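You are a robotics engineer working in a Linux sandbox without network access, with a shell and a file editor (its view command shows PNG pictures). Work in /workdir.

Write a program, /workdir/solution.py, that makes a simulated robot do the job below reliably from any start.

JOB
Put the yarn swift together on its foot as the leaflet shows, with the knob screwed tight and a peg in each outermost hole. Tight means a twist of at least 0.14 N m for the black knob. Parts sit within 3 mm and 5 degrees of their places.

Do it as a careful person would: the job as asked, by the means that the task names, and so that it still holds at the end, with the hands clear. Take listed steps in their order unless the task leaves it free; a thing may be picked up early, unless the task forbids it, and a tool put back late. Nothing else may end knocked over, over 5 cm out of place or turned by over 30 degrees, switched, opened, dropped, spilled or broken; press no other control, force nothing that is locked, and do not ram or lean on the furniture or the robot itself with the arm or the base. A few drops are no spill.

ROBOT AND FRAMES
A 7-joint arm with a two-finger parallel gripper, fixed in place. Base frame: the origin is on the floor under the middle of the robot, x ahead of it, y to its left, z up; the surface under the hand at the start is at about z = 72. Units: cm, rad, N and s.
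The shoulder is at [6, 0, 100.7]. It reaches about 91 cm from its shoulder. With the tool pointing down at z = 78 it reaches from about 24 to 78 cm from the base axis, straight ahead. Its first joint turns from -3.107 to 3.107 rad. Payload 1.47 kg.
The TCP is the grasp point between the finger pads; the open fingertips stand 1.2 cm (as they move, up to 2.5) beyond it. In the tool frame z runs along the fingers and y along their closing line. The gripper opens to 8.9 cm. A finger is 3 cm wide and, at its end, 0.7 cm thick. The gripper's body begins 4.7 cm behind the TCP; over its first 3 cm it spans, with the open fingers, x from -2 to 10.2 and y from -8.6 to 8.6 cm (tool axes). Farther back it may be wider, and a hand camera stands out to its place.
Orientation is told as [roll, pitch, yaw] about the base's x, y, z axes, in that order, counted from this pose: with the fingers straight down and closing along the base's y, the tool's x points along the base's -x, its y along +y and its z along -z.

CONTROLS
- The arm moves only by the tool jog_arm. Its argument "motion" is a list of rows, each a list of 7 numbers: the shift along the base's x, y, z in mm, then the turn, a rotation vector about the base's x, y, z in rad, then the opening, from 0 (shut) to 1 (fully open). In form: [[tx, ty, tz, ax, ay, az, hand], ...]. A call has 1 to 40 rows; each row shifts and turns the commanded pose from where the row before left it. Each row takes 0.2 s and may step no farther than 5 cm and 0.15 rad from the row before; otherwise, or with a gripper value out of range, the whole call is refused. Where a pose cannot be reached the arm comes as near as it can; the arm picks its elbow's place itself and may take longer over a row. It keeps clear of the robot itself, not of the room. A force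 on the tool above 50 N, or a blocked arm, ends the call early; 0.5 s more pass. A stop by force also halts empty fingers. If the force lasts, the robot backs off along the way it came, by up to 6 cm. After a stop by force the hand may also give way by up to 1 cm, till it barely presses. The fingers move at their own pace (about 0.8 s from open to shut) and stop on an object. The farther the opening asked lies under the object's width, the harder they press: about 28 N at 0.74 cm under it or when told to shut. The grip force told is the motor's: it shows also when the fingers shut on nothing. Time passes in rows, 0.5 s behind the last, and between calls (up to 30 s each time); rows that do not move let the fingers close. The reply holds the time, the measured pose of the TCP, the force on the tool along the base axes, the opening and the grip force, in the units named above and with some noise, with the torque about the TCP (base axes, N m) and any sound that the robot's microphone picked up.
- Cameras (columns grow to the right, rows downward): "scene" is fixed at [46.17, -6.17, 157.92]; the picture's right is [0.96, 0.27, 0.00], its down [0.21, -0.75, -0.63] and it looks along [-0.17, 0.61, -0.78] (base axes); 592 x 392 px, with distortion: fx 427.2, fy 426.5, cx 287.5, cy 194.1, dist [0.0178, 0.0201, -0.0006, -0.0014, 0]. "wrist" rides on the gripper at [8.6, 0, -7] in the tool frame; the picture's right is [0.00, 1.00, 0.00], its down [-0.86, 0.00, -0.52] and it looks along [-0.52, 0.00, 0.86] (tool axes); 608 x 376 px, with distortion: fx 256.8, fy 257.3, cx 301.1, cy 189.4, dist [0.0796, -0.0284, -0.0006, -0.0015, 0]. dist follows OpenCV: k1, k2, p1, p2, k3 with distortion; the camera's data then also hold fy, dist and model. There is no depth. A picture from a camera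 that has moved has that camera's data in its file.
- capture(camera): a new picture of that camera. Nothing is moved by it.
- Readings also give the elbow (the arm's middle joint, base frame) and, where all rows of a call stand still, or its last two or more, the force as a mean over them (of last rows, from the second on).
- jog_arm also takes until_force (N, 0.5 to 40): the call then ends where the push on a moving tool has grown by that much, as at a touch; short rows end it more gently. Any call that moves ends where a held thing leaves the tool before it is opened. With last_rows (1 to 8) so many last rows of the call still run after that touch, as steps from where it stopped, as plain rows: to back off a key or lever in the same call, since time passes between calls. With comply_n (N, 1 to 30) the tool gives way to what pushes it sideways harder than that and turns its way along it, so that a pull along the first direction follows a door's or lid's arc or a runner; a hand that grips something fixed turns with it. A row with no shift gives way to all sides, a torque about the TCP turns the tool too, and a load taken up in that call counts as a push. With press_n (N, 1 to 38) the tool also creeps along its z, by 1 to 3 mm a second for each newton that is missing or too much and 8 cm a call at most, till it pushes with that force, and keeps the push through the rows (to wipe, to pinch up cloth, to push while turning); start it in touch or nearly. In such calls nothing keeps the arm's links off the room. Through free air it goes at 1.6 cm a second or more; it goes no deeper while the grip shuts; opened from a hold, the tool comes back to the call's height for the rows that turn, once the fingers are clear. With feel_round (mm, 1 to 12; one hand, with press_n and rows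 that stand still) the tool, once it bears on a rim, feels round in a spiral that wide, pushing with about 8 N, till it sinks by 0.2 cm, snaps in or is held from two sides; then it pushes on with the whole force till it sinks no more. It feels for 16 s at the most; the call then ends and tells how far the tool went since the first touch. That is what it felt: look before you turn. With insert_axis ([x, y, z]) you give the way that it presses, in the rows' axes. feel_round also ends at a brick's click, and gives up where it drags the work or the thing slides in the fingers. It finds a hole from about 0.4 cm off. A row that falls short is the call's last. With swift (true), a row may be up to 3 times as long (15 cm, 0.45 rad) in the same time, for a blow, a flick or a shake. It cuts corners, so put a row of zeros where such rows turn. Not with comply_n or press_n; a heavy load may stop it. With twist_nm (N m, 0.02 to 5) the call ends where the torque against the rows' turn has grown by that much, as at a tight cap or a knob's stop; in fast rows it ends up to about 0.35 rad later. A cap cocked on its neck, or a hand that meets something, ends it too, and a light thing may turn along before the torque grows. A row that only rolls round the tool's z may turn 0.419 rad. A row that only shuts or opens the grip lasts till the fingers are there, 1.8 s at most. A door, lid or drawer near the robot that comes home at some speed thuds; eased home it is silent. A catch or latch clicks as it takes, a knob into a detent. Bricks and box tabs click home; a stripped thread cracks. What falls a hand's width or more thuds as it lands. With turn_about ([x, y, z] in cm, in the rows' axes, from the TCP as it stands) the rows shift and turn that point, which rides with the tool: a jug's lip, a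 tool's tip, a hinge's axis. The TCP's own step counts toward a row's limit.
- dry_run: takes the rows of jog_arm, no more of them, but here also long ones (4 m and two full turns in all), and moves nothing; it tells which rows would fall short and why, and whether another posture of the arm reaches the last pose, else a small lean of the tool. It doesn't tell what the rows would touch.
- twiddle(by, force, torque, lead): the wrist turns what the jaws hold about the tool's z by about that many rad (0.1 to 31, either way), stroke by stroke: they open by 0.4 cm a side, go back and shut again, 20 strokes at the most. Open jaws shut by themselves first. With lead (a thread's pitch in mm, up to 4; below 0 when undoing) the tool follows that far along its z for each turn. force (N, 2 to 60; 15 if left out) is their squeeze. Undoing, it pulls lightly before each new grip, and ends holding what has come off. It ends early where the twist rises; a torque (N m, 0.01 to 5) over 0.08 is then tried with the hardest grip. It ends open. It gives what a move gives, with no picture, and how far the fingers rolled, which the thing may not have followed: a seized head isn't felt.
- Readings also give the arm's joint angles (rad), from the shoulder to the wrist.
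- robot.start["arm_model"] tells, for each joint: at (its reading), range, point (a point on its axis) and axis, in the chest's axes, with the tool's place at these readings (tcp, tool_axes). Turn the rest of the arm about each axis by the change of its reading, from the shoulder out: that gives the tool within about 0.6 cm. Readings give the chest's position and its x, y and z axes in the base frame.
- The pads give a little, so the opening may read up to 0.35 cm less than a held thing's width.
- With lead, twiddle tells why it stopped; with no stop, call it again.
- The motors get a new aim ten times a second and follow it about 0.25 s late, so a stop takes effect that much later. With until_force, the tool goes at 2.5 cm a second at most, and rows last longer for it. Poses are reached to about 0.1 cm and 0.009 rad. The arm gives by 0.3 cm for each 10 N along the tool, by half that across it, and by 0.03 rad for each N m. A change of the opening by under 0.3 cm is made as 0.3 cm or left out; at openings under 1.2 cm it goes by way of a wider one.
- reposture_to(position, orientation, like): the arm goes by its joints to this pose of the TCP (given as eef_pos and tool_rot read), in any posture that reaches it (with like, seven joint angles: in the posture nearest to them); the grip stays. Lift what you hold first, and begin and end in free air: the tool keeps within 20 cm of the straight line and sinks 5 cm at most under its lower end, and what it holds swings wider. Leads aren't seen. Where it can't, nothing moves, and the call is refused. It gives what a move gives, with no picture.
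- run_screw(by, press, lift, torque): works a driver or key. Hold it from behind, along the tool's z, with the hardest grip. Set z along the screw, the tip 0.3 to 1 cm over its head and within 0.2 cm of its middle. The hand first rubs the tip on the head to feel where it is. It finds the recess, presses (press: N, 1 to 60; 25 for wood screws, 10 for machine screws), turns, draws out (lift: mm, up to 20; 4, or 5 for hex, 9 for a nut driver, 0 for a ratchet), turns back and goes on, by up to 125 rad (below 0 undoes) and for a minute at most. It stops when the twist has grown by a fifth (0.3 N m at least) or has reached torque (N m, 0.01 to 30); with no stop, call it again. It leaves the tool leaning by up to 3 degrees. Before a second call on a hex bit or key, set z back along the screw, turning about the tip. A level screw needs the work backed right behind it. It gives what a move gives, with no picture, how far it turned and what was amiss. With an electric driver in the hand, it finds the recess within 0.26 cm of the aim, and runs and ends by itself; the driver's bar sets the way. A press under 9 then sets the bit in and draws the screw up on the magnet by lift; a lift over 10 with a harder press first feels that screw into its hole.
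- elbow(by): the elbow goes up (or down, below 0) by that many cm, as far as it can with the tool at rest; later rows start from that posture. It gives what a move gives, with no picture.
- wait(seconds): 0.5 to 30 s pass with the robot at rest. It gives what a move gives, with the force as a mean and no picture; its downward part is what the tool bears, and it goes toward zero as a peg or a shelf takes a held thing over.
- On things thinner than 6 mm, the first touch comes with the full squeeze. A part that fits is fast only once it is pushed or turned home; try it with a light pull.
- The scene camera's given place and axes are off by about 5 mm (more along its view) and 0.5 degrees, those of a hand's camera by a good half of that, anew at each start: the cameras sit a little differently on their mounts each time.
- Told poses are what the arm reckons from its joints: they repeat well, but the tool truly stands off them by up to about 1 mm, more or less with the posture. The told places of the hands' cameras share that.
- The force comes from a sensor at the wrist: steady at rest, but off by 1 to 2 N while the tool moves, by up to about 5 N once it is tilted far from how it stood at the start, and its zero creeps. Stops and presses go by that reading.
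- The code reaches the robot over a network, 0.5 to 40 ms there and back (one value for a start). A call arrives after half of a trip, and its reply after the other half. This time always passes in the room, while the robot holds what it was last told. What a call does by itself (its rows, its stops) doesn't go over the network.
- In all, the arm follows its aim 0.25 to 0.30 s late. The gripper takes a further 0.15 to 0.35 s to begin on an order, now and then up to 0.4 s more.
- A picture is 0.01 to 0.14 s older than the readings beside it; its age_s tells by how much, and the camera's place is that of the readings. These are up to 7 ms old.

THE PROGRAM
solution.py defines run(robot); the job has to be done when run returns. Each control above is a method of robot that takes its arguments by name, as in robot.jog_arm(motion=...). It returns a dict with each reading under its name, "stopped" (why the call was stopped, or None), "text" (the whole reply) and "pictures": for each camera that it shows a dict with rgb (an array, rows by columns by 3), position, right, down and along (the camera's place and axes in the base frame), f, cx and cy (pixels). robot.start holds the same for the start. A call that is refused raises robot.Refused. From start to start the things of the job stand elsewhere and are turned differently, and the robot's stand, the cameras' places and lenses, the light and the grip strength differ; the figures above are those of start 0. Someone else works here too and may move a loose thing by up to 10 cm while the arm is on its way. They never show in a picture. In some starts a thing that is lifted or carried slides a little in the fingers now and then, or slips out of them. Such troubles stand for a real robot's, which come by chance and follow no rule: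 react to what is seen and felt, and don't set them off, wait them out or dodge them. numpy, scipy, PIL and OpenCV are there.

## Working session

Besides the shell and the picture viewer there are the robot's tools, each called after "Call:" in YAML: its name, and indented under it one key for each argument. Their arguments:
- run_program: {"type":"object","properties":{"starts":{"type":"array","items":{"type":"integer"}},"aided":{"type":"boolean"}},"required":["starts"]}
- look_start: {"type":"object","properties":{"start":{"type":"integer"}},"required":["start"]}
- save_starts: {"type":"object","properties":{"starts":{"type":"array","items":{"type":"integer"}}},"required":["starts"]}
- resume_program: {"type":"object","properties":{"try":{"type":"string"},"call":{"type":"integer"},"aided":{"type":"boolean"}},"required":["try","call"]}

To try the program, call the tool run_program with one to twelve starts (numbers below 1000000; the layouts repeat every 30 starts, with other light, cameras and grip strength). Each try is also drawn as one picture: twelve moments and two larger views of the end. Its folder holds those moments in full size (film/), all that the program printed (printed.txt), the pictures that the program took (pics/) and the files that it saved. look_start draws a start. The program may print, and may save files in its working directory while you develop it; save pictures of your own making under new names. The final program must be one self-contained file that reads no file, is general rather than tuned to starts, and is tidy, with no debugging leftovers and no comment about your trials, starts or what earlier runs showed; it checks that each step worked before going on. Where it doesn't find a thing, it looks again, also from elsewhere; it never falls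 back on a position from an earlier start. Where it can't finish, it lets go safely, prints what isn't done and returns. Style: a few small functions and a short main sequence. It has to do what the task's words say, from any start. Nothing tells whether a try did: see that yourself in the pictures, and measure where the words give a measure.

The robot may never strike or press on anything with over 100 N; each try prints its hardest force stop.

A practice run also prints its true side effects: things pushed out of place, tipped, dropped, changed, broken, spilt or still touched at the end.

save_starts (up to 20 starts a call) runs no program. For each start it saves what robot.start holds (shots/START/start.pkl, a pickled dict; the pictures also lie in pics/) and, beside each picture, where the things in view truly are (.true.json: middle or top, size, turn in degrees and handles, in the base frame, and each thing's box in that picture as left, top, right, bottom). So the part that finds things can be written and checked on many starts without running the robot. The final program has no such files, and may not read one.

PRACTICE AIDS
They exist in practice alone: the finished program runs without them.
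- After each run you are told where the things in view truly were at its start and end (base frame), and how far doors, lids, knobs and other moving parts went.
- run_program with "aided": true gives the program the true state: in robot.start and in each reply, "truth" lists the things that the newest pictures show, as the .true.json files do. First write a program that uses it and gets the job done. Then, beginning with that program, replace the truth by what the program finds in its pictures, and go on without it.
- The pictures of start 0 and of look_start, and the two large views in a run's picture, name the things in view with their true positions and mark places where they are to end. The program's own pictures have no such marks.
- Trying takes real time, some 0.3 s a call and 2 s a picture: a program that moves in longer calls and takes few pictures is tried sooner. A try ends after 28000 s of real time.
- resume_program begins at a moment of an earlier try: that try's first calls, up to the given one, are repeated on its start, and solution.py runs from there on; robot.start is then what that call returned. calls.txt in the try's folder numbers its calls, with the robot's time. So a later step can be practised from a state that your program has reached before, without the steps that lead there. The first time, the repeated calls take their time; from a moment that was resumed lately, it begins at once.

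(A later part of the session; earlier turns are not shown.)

```bash
cd /workdir && cat src/a_head.py src/b_view.py
```

```text
"""Put the yarn swift together: washer, dark arm, pale arm, knob, then four pegs.

The wrist camera is calibrated on the holes of the swift's arms. Every part is
found in its pictures, measured again in the fingers, set in place and checked.
Lengths are in cm, angles in rad.
"""
from contextlib import suppress
from copy import copy
from dataclasses import dataclass, field, replace
from functools import cache, cached_property, partial
from itertools import permutations, product, takewhile
from operator import itemgetter

import cv2
import numpy as np
from scipy.ndimage import gaussian_filter1d, maximum_filter
from scipy.optimize import least_squares, minimize
from scipy.spatial.transform import Rotation

UP = np.array([0.0, 0.0, 1.0])
TABLE = 72.0

# The kit. Heights of seats are those of a part's underside.
ARM_HALF, ARM_WIDTH, ARM_HEIGHT, NOTCH = 18.5, 2.6, 1.8, 0.9
KIT = {"washer": 1, "dark": 1, "pale": 1, "knob": 1, "peg": 4}
ARMS = ("dark", "pale")
HOLES = np.array([-16.2, -12.7, -9.2, 0.0, 9.2, 12.7, 16.2])
PEG_LENGTH, TENON, PEG_HEAD = 10.0, 1.5, 9.3
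CROSS_TOP = TABLE + 7.5
SEAT = {"washer": TABLE + 5.2, "dark": TABLE + 5.7, "pale": TABLE + 5.7,
        "knob": TABLE + 7.6, "peg": CROSS_TOP - TENON}
KNOB_ON_THREAD = TABLE + 8.33
TIGHT = 0.25  # N m, well over the 0.14 asked for
BOARD = 0.4  # thickness of the board that bears the pegs' block
PEG_IN_BLOCK = TABLE + 0.5
WIDTH = {"washer": 3.4, "dark": ARM_WIDTH, "pale": ARM_WIDTH, "knob": 3.1, "peg": 1.7}
HOVER = {"washer": 5.0, "dark": 4.2, "pale": 4.2, "knob": 2.6, "peg": 4.0}  # above the seat, for the last look
LEAFLET_HALF, LEAFLET_HEIGHT, LEAFLET_LEAN, LEAFLET_DEPTH = 21.0, 26.5, 15.3, 19.3

# The robot.
SHOULDER = np.array([6.0, 0.0, 100.7])
FULL_OPENING = 8.88
LONGEST_STRETCH = 63.3
LOOKOUT = TABLE + 34.0  # height of the TCP for looking over the table
CAMERA = (8.6, 0.0, -7.0)  # in the tool frame
BODY_CORNER = (10.2, 0.0, -4.7)  # of the gripper, on the camera's side
LAST_LOOK = 4.5  # height above a grip from which the part is checked
DOWNWARD = np.diag([-1.0, 1.0, -1.0])
FINGER = [(0.7, 0.0, 1.9), (1.2, 1.9, 4.2), (2.0, 4.2, 5.6), (4.2, 5.6, 7.2)]  # thickness, from, to behind the tip


class Trouble(Exception):
    """A step did not go as planned, and may be tried again."""


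class Stuck(Exception):
    """The job cannot be finished."""


# ------------------------------------------------------------------ geometry

def heading(angle):
    return np.array([np.cos(angle), np.sin(angle), 0.0])


def bearing(vector):
    return np.arctan2(vector[1], vector[0])


def wrapped(angle, period=2 * np.pi):
    return (angle + period / 2) % period - period / 2


def turn(vector):
    return Rotation.from_rotvec(vector).as_matrix()


def at_height(point, z):
    return np.array([point[0], point[1], z])


def apart(a, b):
    """Distance as seen from above."""
    return np.linalg.norm(a[..., :2] - b[..., :2], axis=-1)


@dataclass
class Pose:
    """A place and its axes. Parts have their origin in the middle of the underside."""
    at: np.ndarray
    axes: np.ndarray = field(default_factory=lambda: np.eye(3))

    def place(self, points):
        return self.at + np.asarray(points, float) @ self.axes.T

    def local(self, points):
        return (points - self.at) @ self.axes

    def __matmul__(self, other):
        return Pose(self.place(other.at), self.axes @ other.axes)

    def inverse(self):
        return Pose(-self.at @ self.axes, self.axes.T)

    def nudged(self, step):
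        """Shifted and turned by six numbers along its own axes."""
        return self @ Pose(np.array(step[:3], float), turn(step[3:6]))

    def raised(self, height):
        return Pose(self.at + height * UP, self.axes)

    @property
    def angle(self):
        return bearing(self.axes[:, 0])

    @property
    def is_fallen(self):
        return self.axes[2, 2] < 0.5


def flat(point, angle=0.0):
    return Pose(np.array(point, float), turn(angle * UP))


def turned(*profile):
    """Surface points of a convex turned piece, from (radius, height) pairs."""
    angles = np.linspace(0, 2 * np.pi, 48, endpoint=False)
    return np.array([[r * np.cos(a), r * np.sin(a), h] for r, h in profile for a in angles])


BAR = np.array([[x, side * y, z] for x in np.linspace(-ARM_HALF, ARM_HALF, 38) for side in (-1, 1)
                for y, z in ((1.2, 0.0), (1.3, 0.1), (1.3, 1.7), (1.2, 1.8))])
SHAPE = {
    "dark": [BAR], "pale": [BAR], "cross": [BAR, BAR[:, [1, 0, 2]]],
    "foot": [turned((6.0, 0.2), (6.22, 0.9), (6.1, 1.4))],
    "washer": [turned((1.7, 0.0), (1.7, 0.5))],
    "knob": [turned((1.53, 0.33), (1.53, 1.6), (1.3, 1.95))],
    "peg": [turned((0.22, 0.0), (0.43, 0.28), (0.43, TENON)), turned((0.885, TENON), (0.895, 1.8), (0.685, 2.3)),
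            turned((0.685, 2.0), (0.645, 8.6)),
            turned((0.6, 8.5), (0.79, 8.9), (0.8, PEG_HEAD), (0.77, 9.6), (0.63, 9.85), (0.35, PEG_LENGTH))],
}


def hole_points(kind):
    """Middles of the holes on the upper side of an arm or of the whole cross."""
    if kind not in ARMS + ("cross",):
        return np.zeros((0, 3))
    if kind == "cross":
        points = hole_points("pale")[HOLES != 0]
        return np.vstack([points, points[:, [1, 0, 2]]])
    points = np.c_[HOLES, 0 * HOLES, np.full(len(HOLES), ARM_HEIGHT)]
    points[HOLES == 0, 2] -= NOTCH if kind == "dark" else 0
    return points


def fingertip(width):
    """How far the fingertips stand beyond the TCP at an opening."""
    return np.sqrt(5.5 ** 2 - (width / 2 - 0.9) ** 2) - 3.0


def finger_boxes(width):
    """The fingers as boxes in the tool frame, each a list of (low, high) for x, y and z."""
    tip = fingertip(width)
    return [[(-1.5, 1.5), (side * width / 2, side * (width / 2 + thick)), (tip - to, tip - start)]
            for side in (-1, 1) for thick, start, to in FINGER]


def leaflet_corners(leaflet):
    """The leaflet's pose lies on the middle of its lower edge, with x pointing behind it."""
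    return leaflet.place([[depth, side * (LEAFLET_HALF + 0.5), z] for side in (-1, 1)
                          for depth, z in ((0, 0), (LEAFLET_LEAN, LEAFLET_HEIGHT), (LEAFLET_DEPTH, 0))])


# ------------------------------------------------------------------ pictures

def ramp(values, low, high):
    return np.clip((values - low) / (high - low), 0, 1)


class View:
    """One picture with its camera. Colours are logarithms, counted from the table's blue."""

    def __init__(self, picture, mount=np.zeros(6)):
        left, _, right = np.linalg.svd(np.c_[picture["right"], picture["down"], picture["along"]])
        self.told = Pose(np.array(picture["position"], float), left @ right)
        self.camera = self.told.nudged(mount)
        self.focal = np.array([picture["f"], picture.get("fy", picture["f"])])
        self.middle = np.array([picture["cx"], picture["cy"]]) - 0.5
        self.lens = np.array(picture.get("dist", np.zeros(5)), float)
        self.rgb = cv2.GaussianBlur(np.asarray(picture["rgb"], np.float32), (0, 0), 0.6)
        self.seen = np.ones(self.rgb.shape[:2], np.float32)

    @cached_property
    def colour(self):
        red, green, blue = np.moveaxis(np.log(self.rgb + 8), 2, 0)
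        warm, lit = red - blue, self.rgb[..., 1] > 45
        table = lit & (warm < np.percentile(warm[lit], 3) + 0.12)
        shades = {"red": red - green, "yellow": green - blue, "warm": warm, "light": green, "wood": red}
        return {name: shade - np.median(shade[table]) for name, shade in shades.items()}

    def shade(self, name):
        """A colour channel, or how much each pixel looks like a material (0 to 1)."""
        c = self.colour
        if name not in c:
            neutral = ramp(c["warm"], 0.08, 0.16) * ramp(c["warm"], 0.6, 0.45)
            c[name] = {
                "table": lambda: ramp(c["warm"], 0.2, 0.1),
                "white": lambda: neutral * ramp(c["light"], 0.05, 0.3),
                "black": lambda: neutral * ramp(c["light"], -0.1, -0.4),
                "orange": lambda: ramp(c["red"], 0.42, 0.54),
                "gold": lambda: ramp(c["yellow"] - c["red"], 0.35, 0.6),
                "timber": lambda: ramp(c["warm"], 0.3, 0.55),
                "dull": lambda: -c["light"] - 2 * np.minimum(abs(c["warm"] - 0.33), 0.35),
            }[name]()
        return c[name]

    def project(self, points, camera=None):
        inside = (camera or self.camera).local(points)
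        xy = inside[..., :2] / np.maximum(inside[..., 2:], 0.1)
        x, y = xy[..., :1], xy[..., 1:]
        k1, k2, p1, p2, k3 = self.lens
        r2 = np.minimum(x * x + y * y, 2.6)
        bent = xy * (1 + r2 * (k1 + r2 * (k2 + r2 * k3)) + 2 * np.clip(p1 * y + p2 * x, -0.1, 0.1))
        return (bent + r2 * [p2, p1]) * self.focal + self.middle

    def read(self, image, pixels):
        pixels = np.asarray(pixels, np.float32)
        flat_pixels = pixels.reshape(-1, pixels.shape[-2], 2)
        values = cv2.remap(image, flat_pixels[..., 0], flat_pixels[..., 1], cv2.INTER_LINEAR)
        return values.reshape(pixels.shape[:-1] + image.shape[2:])

    def sample(self, names, points):
        """The named shades at these points of the room (0 where hidden), then whether they are seen."""
        pixels = self.project(points)
        seen = self.read(self.seen, pixels)
        return [self.read(self.shade(name), pixels) * seen for name in names] + [seen]

    def hide(self, corners):
        """Leave out what a convex body covers."""
        pairs = np.array(list(permutations(corners, 2)))
        points = np.vstack([pairs[:, 0] * t + pairs[:, 1] * (1 - t) for t in np.linspace(0.5, 1, 8)])
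        points = points[self.camera.local(points)[:, 2] > 1.5]
        if len(points) > 2:
            hull = cv2.convexHull(self.project(points).astype(np.int32))
            cv2.fillConvexPoly(self.seen, hull, 0)
            cv2.polylines(self.seen, [hull], True, 0, 5)

    def whole(self):
        """The same view with nothing left out."""
        view = copy(self)
        view.seen = np.ones_like(self.seen)
        return view


def floor_grid(middle, half, step, z):
    ticks = np.arange(-half, half + step / 2, step)
    x, y = np.meshgrid(ticks + middle[0], ticks + middle[1])
    return np.dstack([x, y, np.full_like(x, z)])


def ring_mean(image, inner, outer, step):
    reach = int(outer / step)
    radius = step * np.hypot(*np.mgrid[-reach:reach + 1, -reach:reach + 1])
    kernel = ((radius >= inner) & (radius <= outer)).astype(np.float32)
    return cv2.filter2D(image, -1, kernel / kernel.sum())


def peaks(score, grid, least, spacing):
    """(score, point) of the local maxima, best first, no two of them closer than spacing."""
    found = []
    rows, columns = np.nonzero((score > least) & (score == maximum_filter(score, 5)))
    for row, column in sorted(zip(rows, columns), key=lambda index: -score[index])[:400]:
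        if all(apart(grid[row, column], point) > spacing for _, point in found):
            found.append((score[row, column], grid[row, column]))
    return found


def falling(profiles):
    """How much each profile falls from one sample to the next."""
    return -gaussian_filter1d(profiles, 3, axis=1, order=1, mode="nearest")


def steepest(slopes, ticks):
    """The tick at which each row of slopes is greatest."""
    near = abs(np.arange(len(ticks)) - slopes.argmax(1)[:, None]) <= 8
    weight = np.clip(slopes - 0.6 * slopes.max(1, keepdims=True), 0, None) * near + 1e-12
    return (weight * ticks).sum(1) / weight.sum(1)


# ------------------------------------------------------------------ measuring

FINE = 0.2
# The shade that falls at a part's outline, and by how much per pixel at least.
OUTLINE_SHADE = {"washer": ("yellow", 0.06), "knob": ("dull", 0.06), "peg": ("red", 0.025),
                 **dict.fromkeys(("foot", "cross") + ARMS, ("warm", 0.07))}


def outline(view, kind, pose):
    """Points of a part, in its own frame, that form its outline, with the normals there."""
    hulls, points, normals = [], [np.zeros((0, 3))], [np.zeros((0, 2))]
    for piece in SHAPE[kind]:
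        seen_from = view.camera.local(pose.place(piece))
        piece = piece[np.hypot(*seen_from[:, :2].T) < 1.6 * seen_from[:, 2]]
        if len(piece) > 2:
            pixels = view.project(pose.place(piece)).astype(np.float32)
            order = cv2.convexHull(pixels, returnPoints=False)[:, 0]
            hulls.append((piece[order], pixels[order]))
    for corners, pixels in hulls:
        side = np.roll(pixels, -1, 0) - pixels
        length = np.linalg.norm(side, axis=1) + 1e-6
        ends = np.cumsum(length)
        marks = np.linspace(0, ends[-1], int(np.clip(ends[-1] / 2, 12, 200)), endpoint=False)
        k = np.searchsorted(ends, marks, "right")
        share = 1 - ((ends[k] - marks) / length[k])[:, None]
        free = [all(cv2.pointPolygonTest(other, tuple(pixel), True) < -0.5
                    for _, other in hulls if other is not pixels) for pixel in pixels[k] + share * side[k]]
        points.append((corners[k] + share * (np.roll(corners, -1, 0)[k] - corners[k]))[free])
        normals.append((side[k, ::-1] * [1, -1] / length[k, None])[free])
    return np.vstack(points), np.vstack(normals)


def outline_marks(view, kind, pose, reach):
    """Edges sought within reach of a part's outline. From afar they are told by the part's shade, then by any contrast.

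    Rows hold the point, the normal, the pixel (nan where none is found) and whether the shade is right there.
    """
    points, normals = outline(view, kind, pose)
    if not len(points):
        return np.zeros((0, 8))
    pixels = view.project(pose.place(points))
    span = max(3.0, reach * view.focal[0] / np.linalg.norm(pose.at - view.camera.at))
    ticks = np.arange(-span, span, 0.25)
    lines = pixels[:, None] + ticks[:, None] * normals[:, None]
    name, least = OUTLINE_SHADE[kind]
    slopes = 4 * falling(view.read(view.shade(name), lines)) / least
    right_shade = slopes.max(1) > 1
    if reach < FINE:
        slopes = np.linalg.norm(falling(view.read(view.rgb, lines)), axis=2) * np.exp(-(ticks / span) ** 2)
    offsets = np.where(slopes.max(1) > 1, steepest(slopes, ticks), np.nan)
    inside = np.all((pixels > span) & (pixels < np.array(view.seen.shape[::-1]) - span - 1), axis=1)
    marks = np.c_[points, normals, pixels + offsets[:, None] * normals, right_shade]
    return marks[inside & (view.read(view.seen, pixels) > 0.5)]


def centre_hole(view, point, axes):
    """The exact middle of the hole near a point, in the plane of axes; nan if it is not round."""
    rim = np.array([heading(a) for a in np.linspace(0, 2 * np.pi, 32, endpoint=False)])
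    ticks = np.linspace(0.3, 0.75, 24)
    design = np.c_[rim[:, :2], np.ones(len(rim))]
    for _ in range(8):
        colours = view.read(view.rgb, view.project(point + (rim @ axes.T)[:, None] * ticks[:, None]))
        unlike_wood = np.linalg.norm(colours - colours[:, -2:].mean(1, keepdims=True), axis=-1)
        contrast = unlike_wood[:, :10].max(1) + 1e-6
        inside = ramp(np.maximum.accumulate(unlike_wood[:, ::-1], axis=1) / contrast[:, None], 0.3, 0.7)
        radii = ticks[0] + np.ptp(ticks) * inside.mean(1)
        weights = clear = np.minimum(contrast / (0.2 * colours[:, -1].mean() + 1), 1)
        for _ in range(3):
            circle = np.linalg.lstsq(design * weights[:, None], radii * weights, rcond=None)[0]
            weights = clear / np.hypot(1, (design @ circle - radii) / 0.03)
        point = point + axes[:, :2] @ circle[:2]
    return point if weights.mean() > 0.45 and 0.38 < circle[2] < 0.56 else np.full(3, np.nan)


def hole_scores(view, grid, step):
    """How much each point of a grid looks like a dark hole in wood, and how light the wood is."""
    wood, timber, seen = view.sample(["wood", "timber"], grid)
    around = ring_mean(wood, 0.65, 1.0, step)
    uneven = np.sqrt(np.abs(ring_mean(wood * wood, 0.65, 1.0, step) - around ** 2))
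    score = around - ring_mean(wood, 0, 0.3, step) - uneven
    fits = (ring_mean(timber, 0.65, 1.0, step) > 0.4) & (ring_mean(seen, 0, 1.0, step) > 0.98)
    return score * fits, around


def hole_marks(view, kind, pose, reach=0.0):
    """The holes of an arm, in the form of outline_marks. With reach, the darkest spot that near is taken."""
    marks = []
    for hole in hole_points(kind):
        near, sight = pose.place(hole), view.camera.at - pose.place(hole)
        if (sight @ pose.axes[:, 2] < 0.55 * np.linalg.norm(sight) or np.linalg.norm(sight) > 52
                or view.sample([], pose.place(hole + floor_grid((0, 0), 0.6, 0.6, 0)))[0].min() < 1):
            continue
        if reach:
            grid = pose.place(hole + floor_grid((0, 0), reach + 1.0, 0.1, 0.0))
            near = grid[10:-10, 10:-10].reshape(-1, 3)[hole_scores(view, grid, 0.1)[0][10:-10, 10:-10].argmax()]
        pixel = view.project(centre_hole(view, near, pose.axes))
        marks += [[*hole, *normal, *pixel, True] for normal in ((1, 0), (0, 1), (-1, 0), (0, -1))]
    return np.reshape(marks, (-1, 8))


def misfit(view, pose, marks, camera=None):
    """How many pixels each mark lies inside the part's outline."""
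    return ((view.project(pose.place(marks[:, :3]), camera) - marks[:, 5:7]) * marks[:, 3:5]).sum(1)


def measure(kind, pose, views, slack, reach=0.8):
    """Fit a part to its edges and holes. slack gives how far each of its six freedoms may be off.

    Returns the pose and the share of the sought marks that agree with it.
    """
    scale, guess = np.r_[slack, 0.7], np.zeros(7)
    pivot = flat(PEG_HEAD * UP * (kind == "peg"))

    def moved(x):
        return (pose @ pivot).nudged(x * scale) @ pivot.inverse()

    for search in (reach, reach, max(reach / 2, FINE), 0.15, 0.12):
        near = moved(guess)
        marks = [np.vstack([outline_marks(view, kind, near, search)]
                           + [hole_marks(view, kind, near, search * (search > FINE))] * 4) for view in views]

        def errors(x):
            return np.concatenate([misfit(view, moved(x), m) + x[6] * scale[6] for view, m in zip(views, marks)])

        soft = 0.4 + 6 * (search - 0.12)
        guess = least_squares(lambda x: np.r_[0.7 * soft * np.arctan(np.nan_to_num(errors(x)) / soft), x], guess).x
    agreeing = (abs(errors(guess)) < 1.0) * np.vstack(marks)[:, 7]
    return moved(guess), agreeing.sum() / max(len(agreeing), 20)


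def sag_between(before, after, arm):
    """How far the outermost hole of an arm has sunk from one picture to the next."""
    x, y = np.meshgrid(np.arange(3, ARM_HALF + 0.1, 0.07), np.arange(-1.4, 1.41, 0.07))
    top = np.dstack([x, y, np.full_like(x, ARM_HEIGHT)])
    was = np.dstack(before.sample(["wood", "warm"], arm.place(top)))

    def mismatch(motion):
        sag, swing, shift = motion
        moved = arm.nudged([shift, 0, 0, 0, sag / HOLES[-1], swing / HOLES[-1]])
        now = np.dstack(after.sample(["wood", "warm"], moved.place(top)))
        seen = was[..., 2:] * now[..., 2:] > 0.99
        change = (now - was)[..., :2] * seen
        detail = cv2.GaussianBlur(change, (0, 0), 1) - cv2.GaussianBlur(change, (0, 0), 4)
        return np.sqrt(np.log1p((detail / 0.05) ** 2).sum() / max(seen.sum(), 1)) + 3 * shift ** 2

    return minimize(mismatch, np.zeros(3), method="Powell", bounds=[(-0.3, 1), (-0.4, 0.4), (-0.15, 0.15)],
                    options={"xtol": 0.01, "ftol": 1e-3}).x[0]


def calibrate(views, arms):
    """The camera's error on its mount, from the arms' holes seen from several sides; and the misfit."""
    slide = np.array([1, 1, 0, 0, 0, 1.0])
    guess = np.zeros(6 + 6 * len(arms))

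    def placed(x):
        return {kind: pose.nudged(step * slide) for (kind, pose), step in zip(arms.items(), x[6:].reshape(-1, 6))}

    for reach in (1.4, 0.4):
        marks = [(view, kind, hole_marks(view, kind, pose, reach))
                 for view in views for kind, pose in placed(guess).items()]

        def errors(x):
            poses = placed(x)
            found = np.concatenate([misfit(v, poses[k], m, v.told.nudged(x[:6])) for v, k, m in marks])
            return found[np.isfinite(found)]

        guess = least_squares(lambda x: np.r_[errors(x), 0.3 * x[:3], 15 * x[3:6], 0.01 * x[6:]],
                              guess, loss="soft_l1", f_scale=0.3).x
        for view in views:
            view.camera = view.told.nudged(guess[:6])
    left = abs(errors(guess))
    return guess[:6], np.percentile(left, 85) if len(left) > 120 else np.inf
```

```bash
cd /workdir && cat src/c_find.py src/d_plan.py src/e_hand.py
```

```text
# ------------------------------------------------------------------ finding

def find_foot(view):
    """The orange disc on the blue table, or None."""
    step = 0.5
    grid = floor_grid((10, 0), 85, step, TABLE + 1.2)
    warm, table, _ = view.sample(["warm", "table"], grid)
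    warm = np.minimum(warm, 1.0)
    score = ring_mean(warm, 0, 5.5, step) - ring_mean(warm, 7, 9, step)
    found = peaks(score * (ring_mean(table, 7, 11, step) > 0.25), grid, 0.5, 10)
    return flat(at_height(found[0][1], TABLE)) if found else None


def find_leaflet(views, foot):
    """The leaflet's lower edge: a white border of known length that faces the foot. Or None."""
    step, best, found = 0.4, 0.4, None
    across, deep = np.meshgrid(np.arange(-45, 45, step), np.arange(7, 40, step))
    points = np.dstack([deep, across, 0 * deep])
    for angle in bearing(foot.at - SHOULDER) + np.radians(np.arange(-60, 61, 1.5)):
        frame = flat(foot.at, angle)
        white, seen = np.sum([v.sample(["white"], frame.place(points)) for v in views], axis=0)
        white = cv2.blur(white / np.maximum(seen, 1), (int(2 * LEAFLET_HALF / step), 2))
        score = white[3:] - white[:-3]
        if score.max() > best:
            best = score.max()
            found = flat(frame.place(points[1:-2].reshape(-1, 3)[score.argmax()]), angle)
    return found


def has_tone(kind, wood):
    return (wood > 0.42) == (kind == "pale")


def find_arm(kind, views, foot):
    """The arm, by the pattern of its holes: a list of one pose or none."""
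    grid = floor_grid(foot.at, 55, 0.12, TABLE + ARM_HEIGHT)
    bar = np.array([[x, y, ARM_HEIGHT] for x in np.arange(-18, 18.1, 1.0) for y in (-0.8, 0.8)])
    guesses = []
    for view in views:
        score, wood = hole_scores(view, grid, 0.12)
        holes = np.array([point for _, point in peaks(score * has_tone(kind, wood), grid, 0.2, 1.5)[:40]])
        for first, second in permutations(holes, 2):
            for inner, outer in ((4, 5), (5, 6), (4, 6)):
                if abs(apart(first, second) - HOLES[outer] + HOLES[inner]) < 0.4:
                    angle = bearing(second - first)
                    pose = flat(at_height(first - HOLES[inner] * heading(angle), TABLE), angle)
                    hits = np.sum(apart(pose.place(hole_points(kind))[:, None], holes).min(1) < 0.6)
                    timber, seen = np.sum([v.sample(["timber"], pose.place(bar)) for v in views], axis=0)
                    guesses.append((hits + 12 * timber.sum() / max(seen.sum(), 1), pose))
    score, pose = max(guesses, key=lambda guess: guess[0], default=(0, None))
    return [pose] if score > 11.5 else []


def find_strips(kind, views, foot):
    """A fallen peg, or an arm on its side, shows as a strip of its colour. Each is given as a level pose along it."""
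    step, angles = 0.4, np.radians(np.arange(0, 180, 2.0))
    name, half, width, top = (("orange", PEG_LENGTH / 2, 1.4, 0.9) if kind == "peg"
                              else ("timber", ARM_HALF, ARM_HEIGHT, ARM_WIDTH))
    grid = floor_grid(foot.at, 55, step, TABLE + top)
    samples = [view.sample([name, "wood"], grid) for view in views]
    strip = sum(shade * (kind == "peg" or has_tone(kind, wood)) for shade, wood, _ in samples)
    strip *= (apart(grid, foot.at) > 6.3) / np.maximum(sum(seen for *_, seen in samples), 1)
    scores = []
    for angle in angles:
        along, across, _ = abs(flat(0 * UP, angle).local(floor_grid((0, 0), half + 3.5, step, 0)).transpose(2, 0, 1))
        core = (along < half) & (across < width / 2)
        rim = (along < half + 3) & (across < 4) & ((along > half) | (across > 2))
        scores.append(cv2.filter2D(strip, -1, core / core.sum() - rim / rim.sum()))
    places = np.dstack([grid[..., :2], angles[np.argmax(scores, axis=0)]])
    found = peaks(np.max(scores, axis=0), places, 0.25, 4)[:KIT[kind]]
    return [flat([x, y, TABLE], angle) for _, (x, y, angle) in found]


def find_cross(views, foot):
    """The direction of the dark arm on the spindle: a list of one angle or none."""
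    angles = np.radians(np.arange(0, 180, 1.0))
    bar = np.array([[x, y, CROSS_TOP - TABLE] for x in np.r_[-18:-6.5, 7:18.5] for y in (-0.9, 0.9)])
    points = np.array([flat(foot.at, angle).place(bar) for angle in angles])
    timber, wood, seen = np.sum([view.sample(["timber", "wood"], points) for view in views], axis=(0, 3))
    score = (timber - np.maximum(wood - 0.3 * seen, 0)) / np.maximum(seen, 1)
    score = gaussian_filter1d(score, 1.5, mode="wrap")
    return [angles[score.argmax()]] if score.max() > 0.6 else []


def find_discs(kind, views, foot):
    """Places where the washer or the knob seems to lie, the likeliest first."""
    step, name, z = 0.25, {"washer": "gold", "knob": "black"}[kind], {"washer": 1.0, "knob": 1.3}[kind]
    grid = floor_grid(foot.at, 50, step, TABLE + z)
    scores = []
    for view in views:
        shade, table, _ = view.sample([name, "table"], grid)
        score = ring_mean(shade, 0, 1.4, step) - ring_mean(shade, 2.4, 3.2, step)
        scores.append(score * (ring_mean(table, 0, 8, step) > 0.15))
    score = 0.7 * np.max(scores, axis=0) + 0.3 * np.mean(scores, axis=0)
    return [flat(at_height(point, TABLE + 0.4)) for _, point in peaks(score, grid, 0.3, 3)]


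def find_standing_pegs(views, foot):
    """Pegs in their block: places whose whole upright line looks orange from every side."""
    heights = PEG_IN_BLOCK + np.linspace(2.3, 9.7, 7)
    grid = floor_grid(foot.at, 36, 0.2, PEG_IN_BLOCK)
    orange, seen = np.sum([view.sample(["orange"], grid + (z - PEG_IN_BLOCK) * UP)
                           for view in views for z in heights], axis=0)
    score = cv2.GaussianBlur(orange / np.maximum(seen, 2 * len(heights)), (0, 0), 1.5)
    return [flat(point) for _, point in peaks(score * (apart(grid, foot.at) > 8), grid, 0.6, 2.8)]


# ------------------------------------------------------------------ room and reach

def tool(at, facing, lean=0.0, roll=0.0):
    """A pose of the TCP. The camera is on the side that it faces; lean tips the fingers that way."""
    return Pose(np.array(at, float), Rotation.from_euler("xyz", [roll, lean, facing + np.pi]).as_matrix() @ DOWNWARD)


def tool_angles(pose):
    """(facing, lean, roll), with facing counted so that the wrist never turns through its stop."""
    roll, lean, yaw = Rotation.from_matrix(pose.axes @ DOWNWARD).as_euler("xyz")
    outward = bearing(pose.at - SHOULDER)
    return np.array([outward + wrapped(yaw + np.pi - outward), lean, roll])


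def wrist_twist(pose):
    return abs(tool_angles(pose)[0] - bearing(pose.at - SHOULDER))


def stretch(pose):
    """The distance that upper arm and forearm have to span."""
    along = pose.axes[:, 2]
    wrist = pose.at - 24.7 * along - SHOULDER
    return np.hypot(wrist @ along, np.linalg.norm(np.cross(wrist, along)) - 7.6)


def within_reach(pose):
    """The pose, drawn toward the shoulder as far as need be."""
    while stretch(pose) > LONGEST_STRETCH:
        pose = Pose(pose.at - 0.3 * heading(bearing(pose.at - SHOULDER)), pose.axes)
    return pose


def between(start, end, step):
    """Poses on the straight way from start to end, a row's step apart."""
    first, last = tool_angles(start), tool_angles(end)
    count = int(max(np.linalg.norm(end.at - start.at) / step, np.linalg.norm(last - first) / 0.12)) + 1
    return [tool(start.at + t * (end.at - start.at), *(first + t * (last - first)))
            for t in np.arange(1, count + 1) / count]


# For collisions, a body is a set of upright cylinders: rows of x, y, z, radius and half height.
BULK = {
    "foot": [(0, 0, top / 2, radius, top / 2)
             for radius, top in ((6.3, 1.5), (5, 1.9), (3.2, 3), (2.1, 5.2), (0.5, 8.7))],
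    "washer": [(0, 0, 0.25, 1.7, 0.25)],
    "knob": [(0, 0, 1.0, 1.55, 1.0)],
    "peg": [(0, 0, z, 0.88, 0.88) for z in np.linspace(0.88, 9.12, 6)],
    "block": [(0, 0, 0.5, 2.0, 1.0)],
    **dict.fromkeys(ARMS, [(x, 0, 0.9, 1.4, 0.9) for x in np.linspace(-17.3, 17.3, 29)]),
}


@cache
def hand_bulk(opening):
    """The fingers, their knuckles, the gripper's body with the camera, and the wrist, in the tool frame."""
    rows = []
    for thick, start, end in FINGER:
        radius = min(thick / 2, 0.75)
        for x, out, back in product(np.linspace(radius - 1.5, 1.5 - radius, 4), {radius, thick - radius},
                                    (start + radius, end - radius)):
            rows += [(x, side * (opening / 2 + out), fingertip(opening) - back, radius, radius) for side in (-1, 1)]
    rows += [(0, y, z, 1.0, 1.0) for y, z in product((-5.7, 5.7), (-4.0, -5.7))]
    rows += [(x, y, -5.7, 1.0, 1.0) for x, y in product(np.linspace(-1, 9.2, 7), np.linspace(-4, 4, 6))]
    rows += [(x, y, -10.2, 2.5, 2.5) for x, y in product(np.linspace(-2, 8.2, 4), np.linspace(-4.2, 4.2, 4))]
    return np.array(rows + [(0, 0, z, 6.5, 6.5) for z in (-17, -25)])


@dataclass(eq=False)
class Part:
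    kind: str
    pose: Pose

    def bulk(self, frame=Pose(np.zeros(3))):
        rows = np.array(BULK[self.kind], float)
        return np.c_[(frame @ self.pose).place(rows[:, :3]), rows[:, 3:]]


@dataclass
class Bench:
    """What is known of the table. Fitted parts turn with the cross and are given in its frame."""
    foot: Pose
    cross: Pose = None
    leaflet: Pose = None
    loose: list = field(default_factory=list)
    fitted: list = field(default_factory=list)
    sockets: list = field(default_factory=list)  # the holes of the pegs' block
    views: list = field(default_factory=list)

    def obstacles(self, but=None):
        """The bulk of all things. Arms that bear pegs get a wide berth, for at a touch they toss them out."""
        standing = [Part("foot", self.foot)] + [Part("block", flat(socket)) for socket in self.sockets] + self.loose
        berth = np.array([0, 0, 0, 1.0, 1.0]) * bool(of_kind(self.fitted, "peg"))
        return np.vstack([part.bulk() for part in standing if part is not but]
                         + [part.bulk(self.cross) + berth * (part.kind in ARMS) for part in self.fitted])

    def covers(self, part):
        """Whether something is in the way of lifting a part straight up."""
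        obstacles = self.obstacles(but=part)
        overhead = obstacles[obstacles[:, 2] - obstacles[:, 4] > TABLE + 3]
        return gaps(part.bulk(), overhead)[0].min(initial=1.0) < 0

    def hides(self, part, grip):
        """Whether an arm of the cross stands between the knob and the camera, as the hand comes down to a grip."""
        sight = grip.raised(LAST_LOOK).place(CAMERA) - part.pose.at
        spot = part.pose.at + sight * (CROSS_TOP - NOTCH - TABLE) / sight[2]
        return part.kind == "knob" and any(apart(spot, arm.bulk(self.cross)).min() < ARM_WIDTH / 2 + 0.6
                                           for arm in of_kind(self.fitted, *ARMS))

    def hand_gaps(self, pose, opening, obstacles):
        """As gaps, for the hand at a pose; the last column is the sloping leaflet."""
        rows = hand_bulk(opening)
        body = np.c_[pose.place(rows[:, :3]), rows[:, 3:]]
        beside, above = gaps(body, obstacles)
        depth, side, height = self.leaflet.local(body[:, :3]).T
        slope = np.minimum((depth + body[:, 3] + 0.5) / LEAFLET_LEAN, 1.0) * LEAFLET_HEIGHT
        return np.c_[beside, abs(side) - body[:, 3] - LEAFLET_HALF - 1.5], np.c_[above, height - body[:, 3] / 2 - slope]


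def of_kind(parts, *kinds):
    return [part for part in parts if part.kind in kinds]


def upright(parts):
    """The pegs among the parts that have not fallen."""
    return [peg for peg in of_kind(parts, "peg") if not peg.pose.is_fallen]


def gaps(body, obstacles):
    """How far each cylinder of a body stays beside, and above, each obstacle."""
    beside = apart(body[:, None], obstacles) - body[:, 3:4] - obstacles[:, 3]
    return beside, body[:, 2:3] - body[:, 4:5] - obstacles[:, 2] - obstacles[:, 4]


def lift_needed(beside, above):
    return np.max(1.2 - above[beside < 1.5], initial=0.0)


# ------------------------------------------------------------------ choosing grips

# Where the pads take a part (from its origin; an arm from its very middle), how far behind the fingertips that lies,
# and the opening before.
HOLD = {"washer": ((0, 0, 0.25), 0.28, 4.8), "knob": ((0, 0, 1.2), 0.55, 4.6), "peg": ((0, 0, PEG_HEAD), 1.7, 2.8),
        "dark": ((-2.0, 0, 0), 0.65, 4.2), "pale": ((-3.2, 0, 0), 0.65, 4.2)}
SPINS = np.radians(np.arange(0, 360, 10))


def rating(bench, pose, opening, obstacles, headroom=12.0):
    """How good a pose of the hand is: free, well within reach, upright and easy on the wrist. Below 0 it is unfit."""
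    lean, reserve = tool_angles(pose)[1], LONGEST_STRETCH - max(stretch(pose), stretch(pose.raised(headroom)))
    if reserve < -1 or wrist_twist(pose) > 2.3 or not -0.82 < lean < 1.25 or pose.place(BODY_CORNER)[2] < TABLE + 2.8:
        return -9.0
    room = np.maximum(*bench.hand_gaps(pose, opening, obstacles)).min()
    return min(room, 0.3 + reserve, 1.2) * max(1 - 0.7 * abs(lean), 0.3) * (1 - 0.08 * wrist_twist(pose))


def best_way(bench, opening, obstacles, *choices):
    """A way is a row of poses, and rates as its worst one. The best way of the first choice that has a fit one."""
    for ways in choices:
        scores = [min(rating(bench, pose, opening, obstacles) for pose in way) for way in ways]
        if max(scores, default=0) > 0:
            return ways[np.argmax(scores)]
    raise Trouble("there is no room for the hand")


def grip_at(part, facing, lean, along=0.0):
    """The pose of the TCP that takes a part, shifted along its axis if need be, with the fingertips off the table."""
    point, inset, _ = HOLD[part.kind]
    frame = flat(part.pose.place(ARM_HEIGHT / 2 * UP), facing) if part.kind in ARMS else part.pose
    axes = tool(part.pose.at, facing, lean).axes
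    tips = frame.place(point + along * UP) + inset * axes[:, 2]
    tips[2] = max(tips[2], TABLE + (0.12 if part.kind == "washer" else 0.22) + 1.5 * abs(np.sin(lean)))
    return Pose(tips - fingertip(WIDTH[part.kind]) * axes[:, 2], axes)


def in_fingers(grip, part):
    """The part in the frame of a tool that has shut on it, which centres and squares it."""
    seen = grip.inverse() @ part.pose
    pitch = np.arctan2(-seen.axes[0, 2], -seen.axes[2, 2])
    return Part(part.kind, Pose(seen.at * [1, 0, 1], turn([0, pitch, 0]) @ DOWNWARD))


def best_seat(bench, load, seats):
    """Of a part's equal seats, the one that suits the hand best, with its rating.

    A peg must be aimed most exactly along its arm, and the camera tells most exactly what lies across its view.
    """
    obstacles = bench.obstacles()
    hovering = [(bench.cross @ seat @ load.pose.inverse()).raised(HOVER[load.kind]) for seat in seats]
    headroom, along_arm = (3.0, 0.6) if load.kind == "peg" else (12.0, 0.0)
    scores = [rating(bench, pose, HOLD[load.kind][2], obstacles, headroom)
              * (1 - along_arm * abs(np.cos(seat.angle - bearing(seat.at)))) for pose, seat in zip(hovering, seats)]
    return max(scores), seats[np.argmax(scores)]


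def slants(peg):
    """Facings and leans at which the fingers slant toward a fallen peg's tenon: part of the turn that stands it up."""
    to_head = bearing(peg.pose.axes[:, 2])
    return [(to_head, -0.4), (to_head + np.pi, 0.8)]


def grips_on(part):
    """The ways of taking a part, as grip_at wants them, in lists of falling preference."""
    leans = (0.0, 0.1, 0.2) if part.kind == "washer" else np.arange(0, 0.65, 0.1)
    if part.kind == "peg" and part.pose.is_fallen:
        facings, to_shoulder = bearing(part.pose.axes[:, 2]) + np.array([0, np.pi]), TENON + 0.2 - PEG_HEAD
        return [slants(part), product(facings, leans, (0.0, to_shoulder)),
                product(facings, [0.0], (0.9, to_shoulder - 0.9))]
    return [product(part.pose.angle + np.array([0, np.pi]) if part.kind in ARMS else SPINS, leans)]


def best_grip(bench, part, seats=None):
    """The rating and the pose of the best grip on a part. If seats are given, it has to suit one of them as well."""
    obstacles = bench.obstacles(but=part)
    for ways in [] if part.pose.is_fallen and bench.covers(part) else grips_on(part):
        grips = [(grip_at(part, *way), way[1]) for way in ways]
        rated = [(rating(bench, grip, HOLD[part.kind][2], obstacles) * (1 - 0.7 * bench.hides(part, grip)), grip, lean)
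                 for grip, lean in grips]
        rated.sort(key=itemgetter(0))
        choices = {lean: (score, grip) for score, grip, lean in rated if score > 0.05}.values()
        if seats:
            choices = [(score * best_seat(bench, in_fingers(grip, part), seats)[0], grip) for score, grip in choices]
        best = max(choices, key=itemgetter(0), default=(0.0, None))
        if best[0] > 0.03:
            return best
    return -9.0, None


# ------------------------------------------------------------------ the hand

class Hand:
    """Moves, grips and takes pictures. What it holds, its load, is given in the tool frame."""

    def __init__(self, robot):
        self.robot, self.reading = robot, robot.start
        self.opening, self.mount = FULL_OPENING, np.zeros(6)
        self.load = self.as_gripped = self.taken_from = None

    @property
    def pose(self):
        roll, lean, yaw = self.reading["tool_rot"]
        return tool(self.reading["eef_pos"], yaw - np.pi, lean, roll)

    @property
    def width(self):
        return self.reading["gripper_width"]

    @property
    def held(self):
        return self.pose @ self.load.pose

    def order(self, control, **arguments):
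        try:
            self.reading = getattr(self.robot, control)(**arguments)
        except self.robot.Refused as refusal:
            raise Trouble(f"{control} was refused: {refusal}") from None

    def follow(self, corners, step, **options):
        """Go straight from corner to corner. Returns whether something stopped the hand."""
        poses = [self.pose]
        for corner in corners:
            poses += between(poses[-1], corner, step) + [corner]
        rows = [[*10 * (b.at - a.at), *Rotation.from_matrix(b.axes @ a.axes.T).as_rotvec(), self.opening / FULL_OPENING]
                for a, b in zip(poses, poses[1:] + poses[-1:])]
        for first in range(0, len(rows), 40):
            self.order("jog_arm", motion=np.array(rows[first:first + 40]).tolist(), **options)
            if self.load and self.width < WIDTH[self.load.kind] - 0.7:
                self.load = None
                raise Trouble("a part slipped out of the fingers")
            if self.reading["stopped"]:
                return True
        return False

    def move(self, *corners, step=3.5):
        if self.follow(corners, step) or np.linalg.norm(self.pose.at - corners[-1].at) > 1.0:
            raise Trouble("the hand did not get where it should")

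    def rise(self):
        """Go up to look over the table. There, turn back a wrist that is far round and raise an elbow that has sunk."""
        if abs(self.pose.at[2] - LOOKOUT) > 1.0:
            self.move(within_reach(Pose(at_height(self.pose.at, LOOKOUT), self.pose.axes)))
        upper_arm, wrist = itemgetter(2, 6)(self.reading["joint angles"])
        if abs(wrist) > 2.0:
            roll = (-wrist / 25 * self.pose.axes[:, 2]).tolist()
            self.order("jog_arm", motion=[[0.0] * 3 + roll + [self.opening / FULL_OPENING]] * 25)
        if abs(upper_arm) > 0.8:
            self.order("elbow", by=20.0)

    def swing_over(self, point):
        """Go by the joints to high above a point of the table, with the wrist in the middle of its range."""
        outward = float(bearing(point - SHOULDER))
        above = within_reach(tool(at_height(point, LOOKOUT), outward))
        self.order("reposture_to", position=above.at.tolist(), orientation=[0.0, 0.0, outward - np.pi],
                   like=[outward, 0.3, 0.0, 1.4, 0.0, 1.1, 0.0])

    def bring(self, goal):
        """Put the load exactly at a pose. The joints stick and overshoot, so correct by part of the error, in hops."""
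        self.move(goal.raised(0.3) @ self.load.pose.inverse(), step=1.5)
        for _ in range(8):
            nearer = Pose(self.pose.at + (goal.at - self.held.at) * [0.4, 0.4, 0.9], self.pose.axes)
            self.move(nearer.raised(0.3), nearer, step=0.2)
            if apart(goal.at, self.held.at) < 0.03:
                break

    def lower(self, goal, force=4.0, step=0.16):
        """Go down to a pose of the TCP, or until something is touched. Returns whether it was."""
        return self.follow([goal, goal], step, until_force=force)

    def feel_round(self, width_mm):
        """Ease the load over an edge of the spindle."""
        self.order("jog_arm", motion=[[0.0] * 7] * 3, press_n=4.0, feel_round=width_mm, insert_axis=[0, 0, -1])

    def is_held(self):
        """Whether the load resists a small push to either side."""
        rest = self.pose
        held = all(self.follow([rest.nudged([0, side, 0, 0, 0, 0])] * 2, 0.1, until_force=2.5) for side in (0.4, -0.4))
        self.move(rest)
        return held

    def open_to(self, opening):
        self.opening, self.load = opening, None
        self.order("jog_arm", motion=[[0.0] * 6 + [opening / FULL_OPENING]] * 3)

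    def look(self):
        view = View(self.robot.capture(camera="wrist")["pictures"]["wrist"], self.mount)
        for box in finger_boxes(self.width):
            view.hide(self.pose.place(list(product(*box))))
        return view

    def look_past_peg(self):
        view = self.look()
        view.hide(self.held.place(list(product((-1.0, 1.0), (-1.0, 1.0), (0.0, PEG_LENGTH)))))
        return view


def travel(hand, bench, goal):
    """Go to a pose over all that is in the way, and no higher. An arm is first drawn away from the leaflet."""
    corners, obstacles = [hand.pose, goal], bench.obstacles()
    if hand.load and hand.load.kind in ARMS:
        behind = bench.leaflet.axes[:, 0]
        corners.insert(1, Pose(hand.pose.at - max((hand.held.at - bench.foot.at) @ behind, 0) * behind, hand.pose.axes))
    level = [Pose(at_height(corner.at, max(hand.pose.at[2], goal.at[2])), corner.axes) for corner in corners]
    lift = 0.0
    for pose in [pose for start, end in zip(level, level[1:]) for pose in between(start, end, 1.5)]:
        lift = max(lift, lift_needed(*bench.hand_gaps(pose, max(hand.opening, round(hand.width)), obstacles)))
        if hand.load:
            lift = max(lift, lift_needed(*gaps(hand.load.bulk(pose), obstacles)))
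    hand.move(*[within_reach(corner.raised(lift)) for corner in level], goal)


def look_from(hand, bench, pose):
    """A picture from a pose, or from as near to it as there is room."""
    pose = within_reach(pose)
    travel(hand, bench, within_reach(pose.raised(lift_needed(*bench.hand_gaps(pose, hand.opening, bench.obstacles())))))
    return hand.look()
```

```bash
cd /workdir && cat src/f_survey.py
```

```text
# ------------------------------------------------------------------ looking over the table

# How far a part's first guess may be off, in each of its six freedoms.
ON_TABLE = {"washer": [1, 1, 1, 0, 0, 0], "knob": [1, 1, 0, 0, 0, 0], "peg": [0.4, 0.4, 0, 0, 0, 0],
            **dict.fromkeys(ARMS, [1, 1, 0, 0, 0, 0.05])}
ON_ITS_SIDE = {"peg": [1, 0.1, 1, 0.03, 0.1, 0], **dict.fromkeys(ARMS, [1, 0, 1, 0, 0.05, 0])}
# How a fallen part lies in the strip that it shows. Its y axis is upright.
IN_STRIP = {"peg": Pose(np.array([-PEG_LENGTH / 2, 0, 0.88]), turn(np.pi / 2 * UP) @ turn([np.pi / 2, 0, 0])),
            **dict.fromkeys(ARMS, Pose(np.array([0, ARM_HEIGHT, ARM_WIDTH]) / 2, turn([np.pi / 2, 0, 0])))}
# Where the parts belong, in the frame of the cross.
PLACES = {kind: [(SEAT[kind] - SEAT["dark"]) * UP + (kind == "peg") * HOLES[-1] * heading(k * np.pi / 2)
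                 for k in range(count)] for kind, count in KIT.items()}


def seats_at(kind, point):
    """The ways in which a part may be turned in its place."""
    return [flat(point, angle) for angle in {"dark": (0, np.pi), "pale": (np.pi / 2, -np.pi / 2)}.get(kind, SPINS)]


def overviews(hand, bench, attempt):
    """Pictures of the table from left, middle and right. Later attempts look from other sides and under the cross."""
    outward = bench.leaflet.angle if bench.leaflet else bearing(bench.foot.at - SHOULDER)
    outward += (0.0, 0.7, -0.7, 0.3)[attempt]
    frame = flat(at_height(bench.foot.at, LOOKOUT), outward)
    hand.opening = FULL_OPENING
    views = []
    for ahead, aside, facing, lean in ((-4, 20, np.pi / 2, 0), (2, 3, 0, 0.12), (-3, -18, -np.pi / 2, 0)):
        pose = within_reach(tool(frame.place([ahead, aside, 0]), outward + facing, lean))
        hand.rise()
        hand.follow([pose], step=3.5)
        stoop = bench.cross and attempt in (1, 2) and facing != 0
        views.append(look_from(hand, bench, pose.raised(-11)) if stoop else hand.look())
    return views


def measure_loose(kind, guess, views, reach):
    """As measure, for a part at rest. A fallen peg may point either way; the knob may lie on table or board."""
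    if guess.is_fallen:
        ways = [guess] + [guess.nudged([0, 0, PEG_LENGTH, 0, np.pi, 0])] * (kind == "peg")
        return max((measure(kind, way, views, ON_ITS_SIDE[kind], reach) for way in ways), key=lambda fit: fit[1])
    if kind != "knob":
        return measure(kind, guess, views, ON_TABLE[kind], reach)
    low, high = (measure(kind, flat(at_height(guess.at, TABLE + z)), views, ON_TABLE[kind], reach) for z in (0, BOARD))
    table, seen = np.sum([view.sample(["table"], low[0].place(turned((2.3, 0.2)))) for view in views], axis=(0, 2))
    return low if low[1] + table / max(seen, 1) > high[1] + 0.5 else high


def sight(kind, bench):
    """The loose parts of a kind that the last overviews show."""
    views, foot, fitted = bench.views, bench.foot, of_kind(bench.fitted, kind)
    if kind == "peg":
        guesses = [guess for guess in find_standing_pegs(views, foot)
                   if all(apart(guess.at, bench.cross.place(peg.pose.at)) > 1.5 for peg in fitted)]
    else:
        guesses = find_arm(kind, views, foot) if kind in ARMS else find_discs(kind, views, foot)[:3]
    wanted = KIT[kind] - len(fitted)
    fits = [fit for fit in (measure_loose(kind, guess, views, 0.8) for guess in guesses) if fit[1] > 0.4]
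    if kind in ARMS or kind == "peg" and len(fits) < wanted:
        fallen = [measure_loose(kind, strip @ IN_STRIP[kind], views, 0.8) for strip in find_strips(kind, views, foot)]
        fits = sorted(fits + [fit for fit in fallen if fit[1] > 0.65], key=lambda fit: -fit[1])
    return [Part(kind, pose) for pose, _ in fits[:wanted]]


def sight_cross(bench, views):
    """Measure the spindle's place and how the arms on it have turned."""
    foot, share = measure("foot", bench.foot, views, [0.1, 0.1, 0, 0, 0, 0], 0.3)
    cross = flat(at_height((foot if share > 0.3 else bench.foot).at, SEAT["dark"]), bench.cross.angle)
    arms = len(of_kind(bench.fitted, *ARMS))
    if arms:
        cross, share = measure("dark" if arms == 1 else "cross", cross, views, [0.03, 0.03, 0, 0, 0, 0.2])
    if share > 0.4:
        bench.cross = cross


def is_seated(bench, part):
    """Whether the last overviews show a part in its seat. The arms have some play, which shifts the pegs' holes."""
    seat, play = bench.cross @ part.pose, 0.3 if part.kind == "peg" else 0.1
    pose, share = measure(part.kind, seat, bench.views, [play, play, 0.5, 0.02, 0.02, 0.02 * (part.kind in ARMS)])
    return share > 0.45 and apart(pose.at, seat.at) < 3 * play and abs(pose.at[2] - seat.at[2]) < 0.3


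def survey(hand, bench, in_work=None):
    """Find the leaflet, the cross and all loose parts, and see which seats of the kind in work are filled.

    While something is missing, look again from elsewhere.
    """
    for attempt in range(4):
        bench.views = overviews(hand, bench, attempt)
        bench.leaflet = find_leaflet(bench.views, bench.foot) or bench.leaflet
        expected = [Part(in_work, seats_at(in_work, point)[0]) for point in PLACES.get(in_work, [])]
        bench.fitted = [part for part in bench.fitted if part.kind != in_work] + expected
        if of_kind(bench.fitted, *ARMS):
            for angle in find_cross(bench.views, bench.foot):
                bench.cross = flat(bench.cross.at, bench.cross.angle + wrapped(angle - bench.cross.angle, np.pi))
            sight_cross(bench, bench.views)
        bench.fitted = [part for part in bench.fitted if part not in expected or is_seated(bench, part)]
        for view in bench.views:
            view.hide(leaflet_corners(bench.leaflet))
            for arm in of_kind(bench.fitted, *ARMS):
                view.hide((bench.cross @ arm.pose).place(BAR[abs(BAR[:, 0]) == ARM_HALF]))
        bench.loose = [part for kind in KIT if len(of_kind(bench.fitted, kind)) < KIT[kind]
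                       for part in sight(kind, bench)]
        if len(upright(bench.loose)) == KIT["peg"]:
            bench.sockets = [peg.pose.at for peg in upright(bench.loose)]
        missing = [kind for kind in KIT if len(of_kind(bench.loose + bench.fitted, kind)) < KIT[kind]]
        if not missing:
            return
    raise Stuck("not found: " + ", ".join(missing))


def seek_foot(hand):
    """The foot as the scene camera shows it; failing that, swing the arm round and look with both cameras."""
    foot, outward = find_foot(View(hand.robot.start["pictures"]["scene"])), bearing(hand.pose.at - SHOULDER)
    for aside in (0.0, 0.7, -0.7):
        if foot is None:
            hand.swing_over(SHOULDER + 45 * heading(outward + aside))
            foot = find_foot(hand.look()) or find_foot(View(hand.robot.capture(camera="scene")["pictures"]["scene"]))
    if foot is None:
        raise Stuck("not found: foot")
    return foot


def get_bearings(hand):
    """Find the foot and the leaflet, and calibrate the wrist camera."""
    bench = Bench(seek_foot(hand))
    hand.swing_over(bench.foot.at)
    for attempt in range(4):
        views = overviews(hand, bench, attempt)
        bench.foot = measure("foot", find_foot(views[1]) or bench.foot, views, [1, 1, 0, 0, 0, 0], 1.2)[0]
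        bench.leaflet = find_leaflet(views, bench.foot)
        if bench.leaflet is None:
            continue
        for view in views:
            view.hide(leaflet_corners(bench.leaflet))
        arms = {kind: pose for kind in ARMS for pose in find_arm(kind, views, bench.foot)}
        if not arms:
            continue
        nearest = min(arms.values(), key=lambda arm: apart(arm.at, SHOULDER))
        outward = bearing(nearest.at - SHOULDER)
        for facing in outward + np.array([-np.pi / 2, 0, np.pi / 2]):
            views.append(look_from(hand, bench, tool(nearest.at - 6 * heading(outward) + 21 * UP, facing)))
        hand.mount, misfit_px = calibrate(views, arms)
        bench.foot, share = measure("foot", bench.foot, views, [1, 1, 0, 0, 0, 0], 1.0)
        if misfit_px < 0.5 and share > 0.5:
            bench.cross = flat(at_height(bench.foot.at, SEAT["dark"]))
            return bench
    raise Stuck("the foot, the leaflet or the arms are not to be made out")
```

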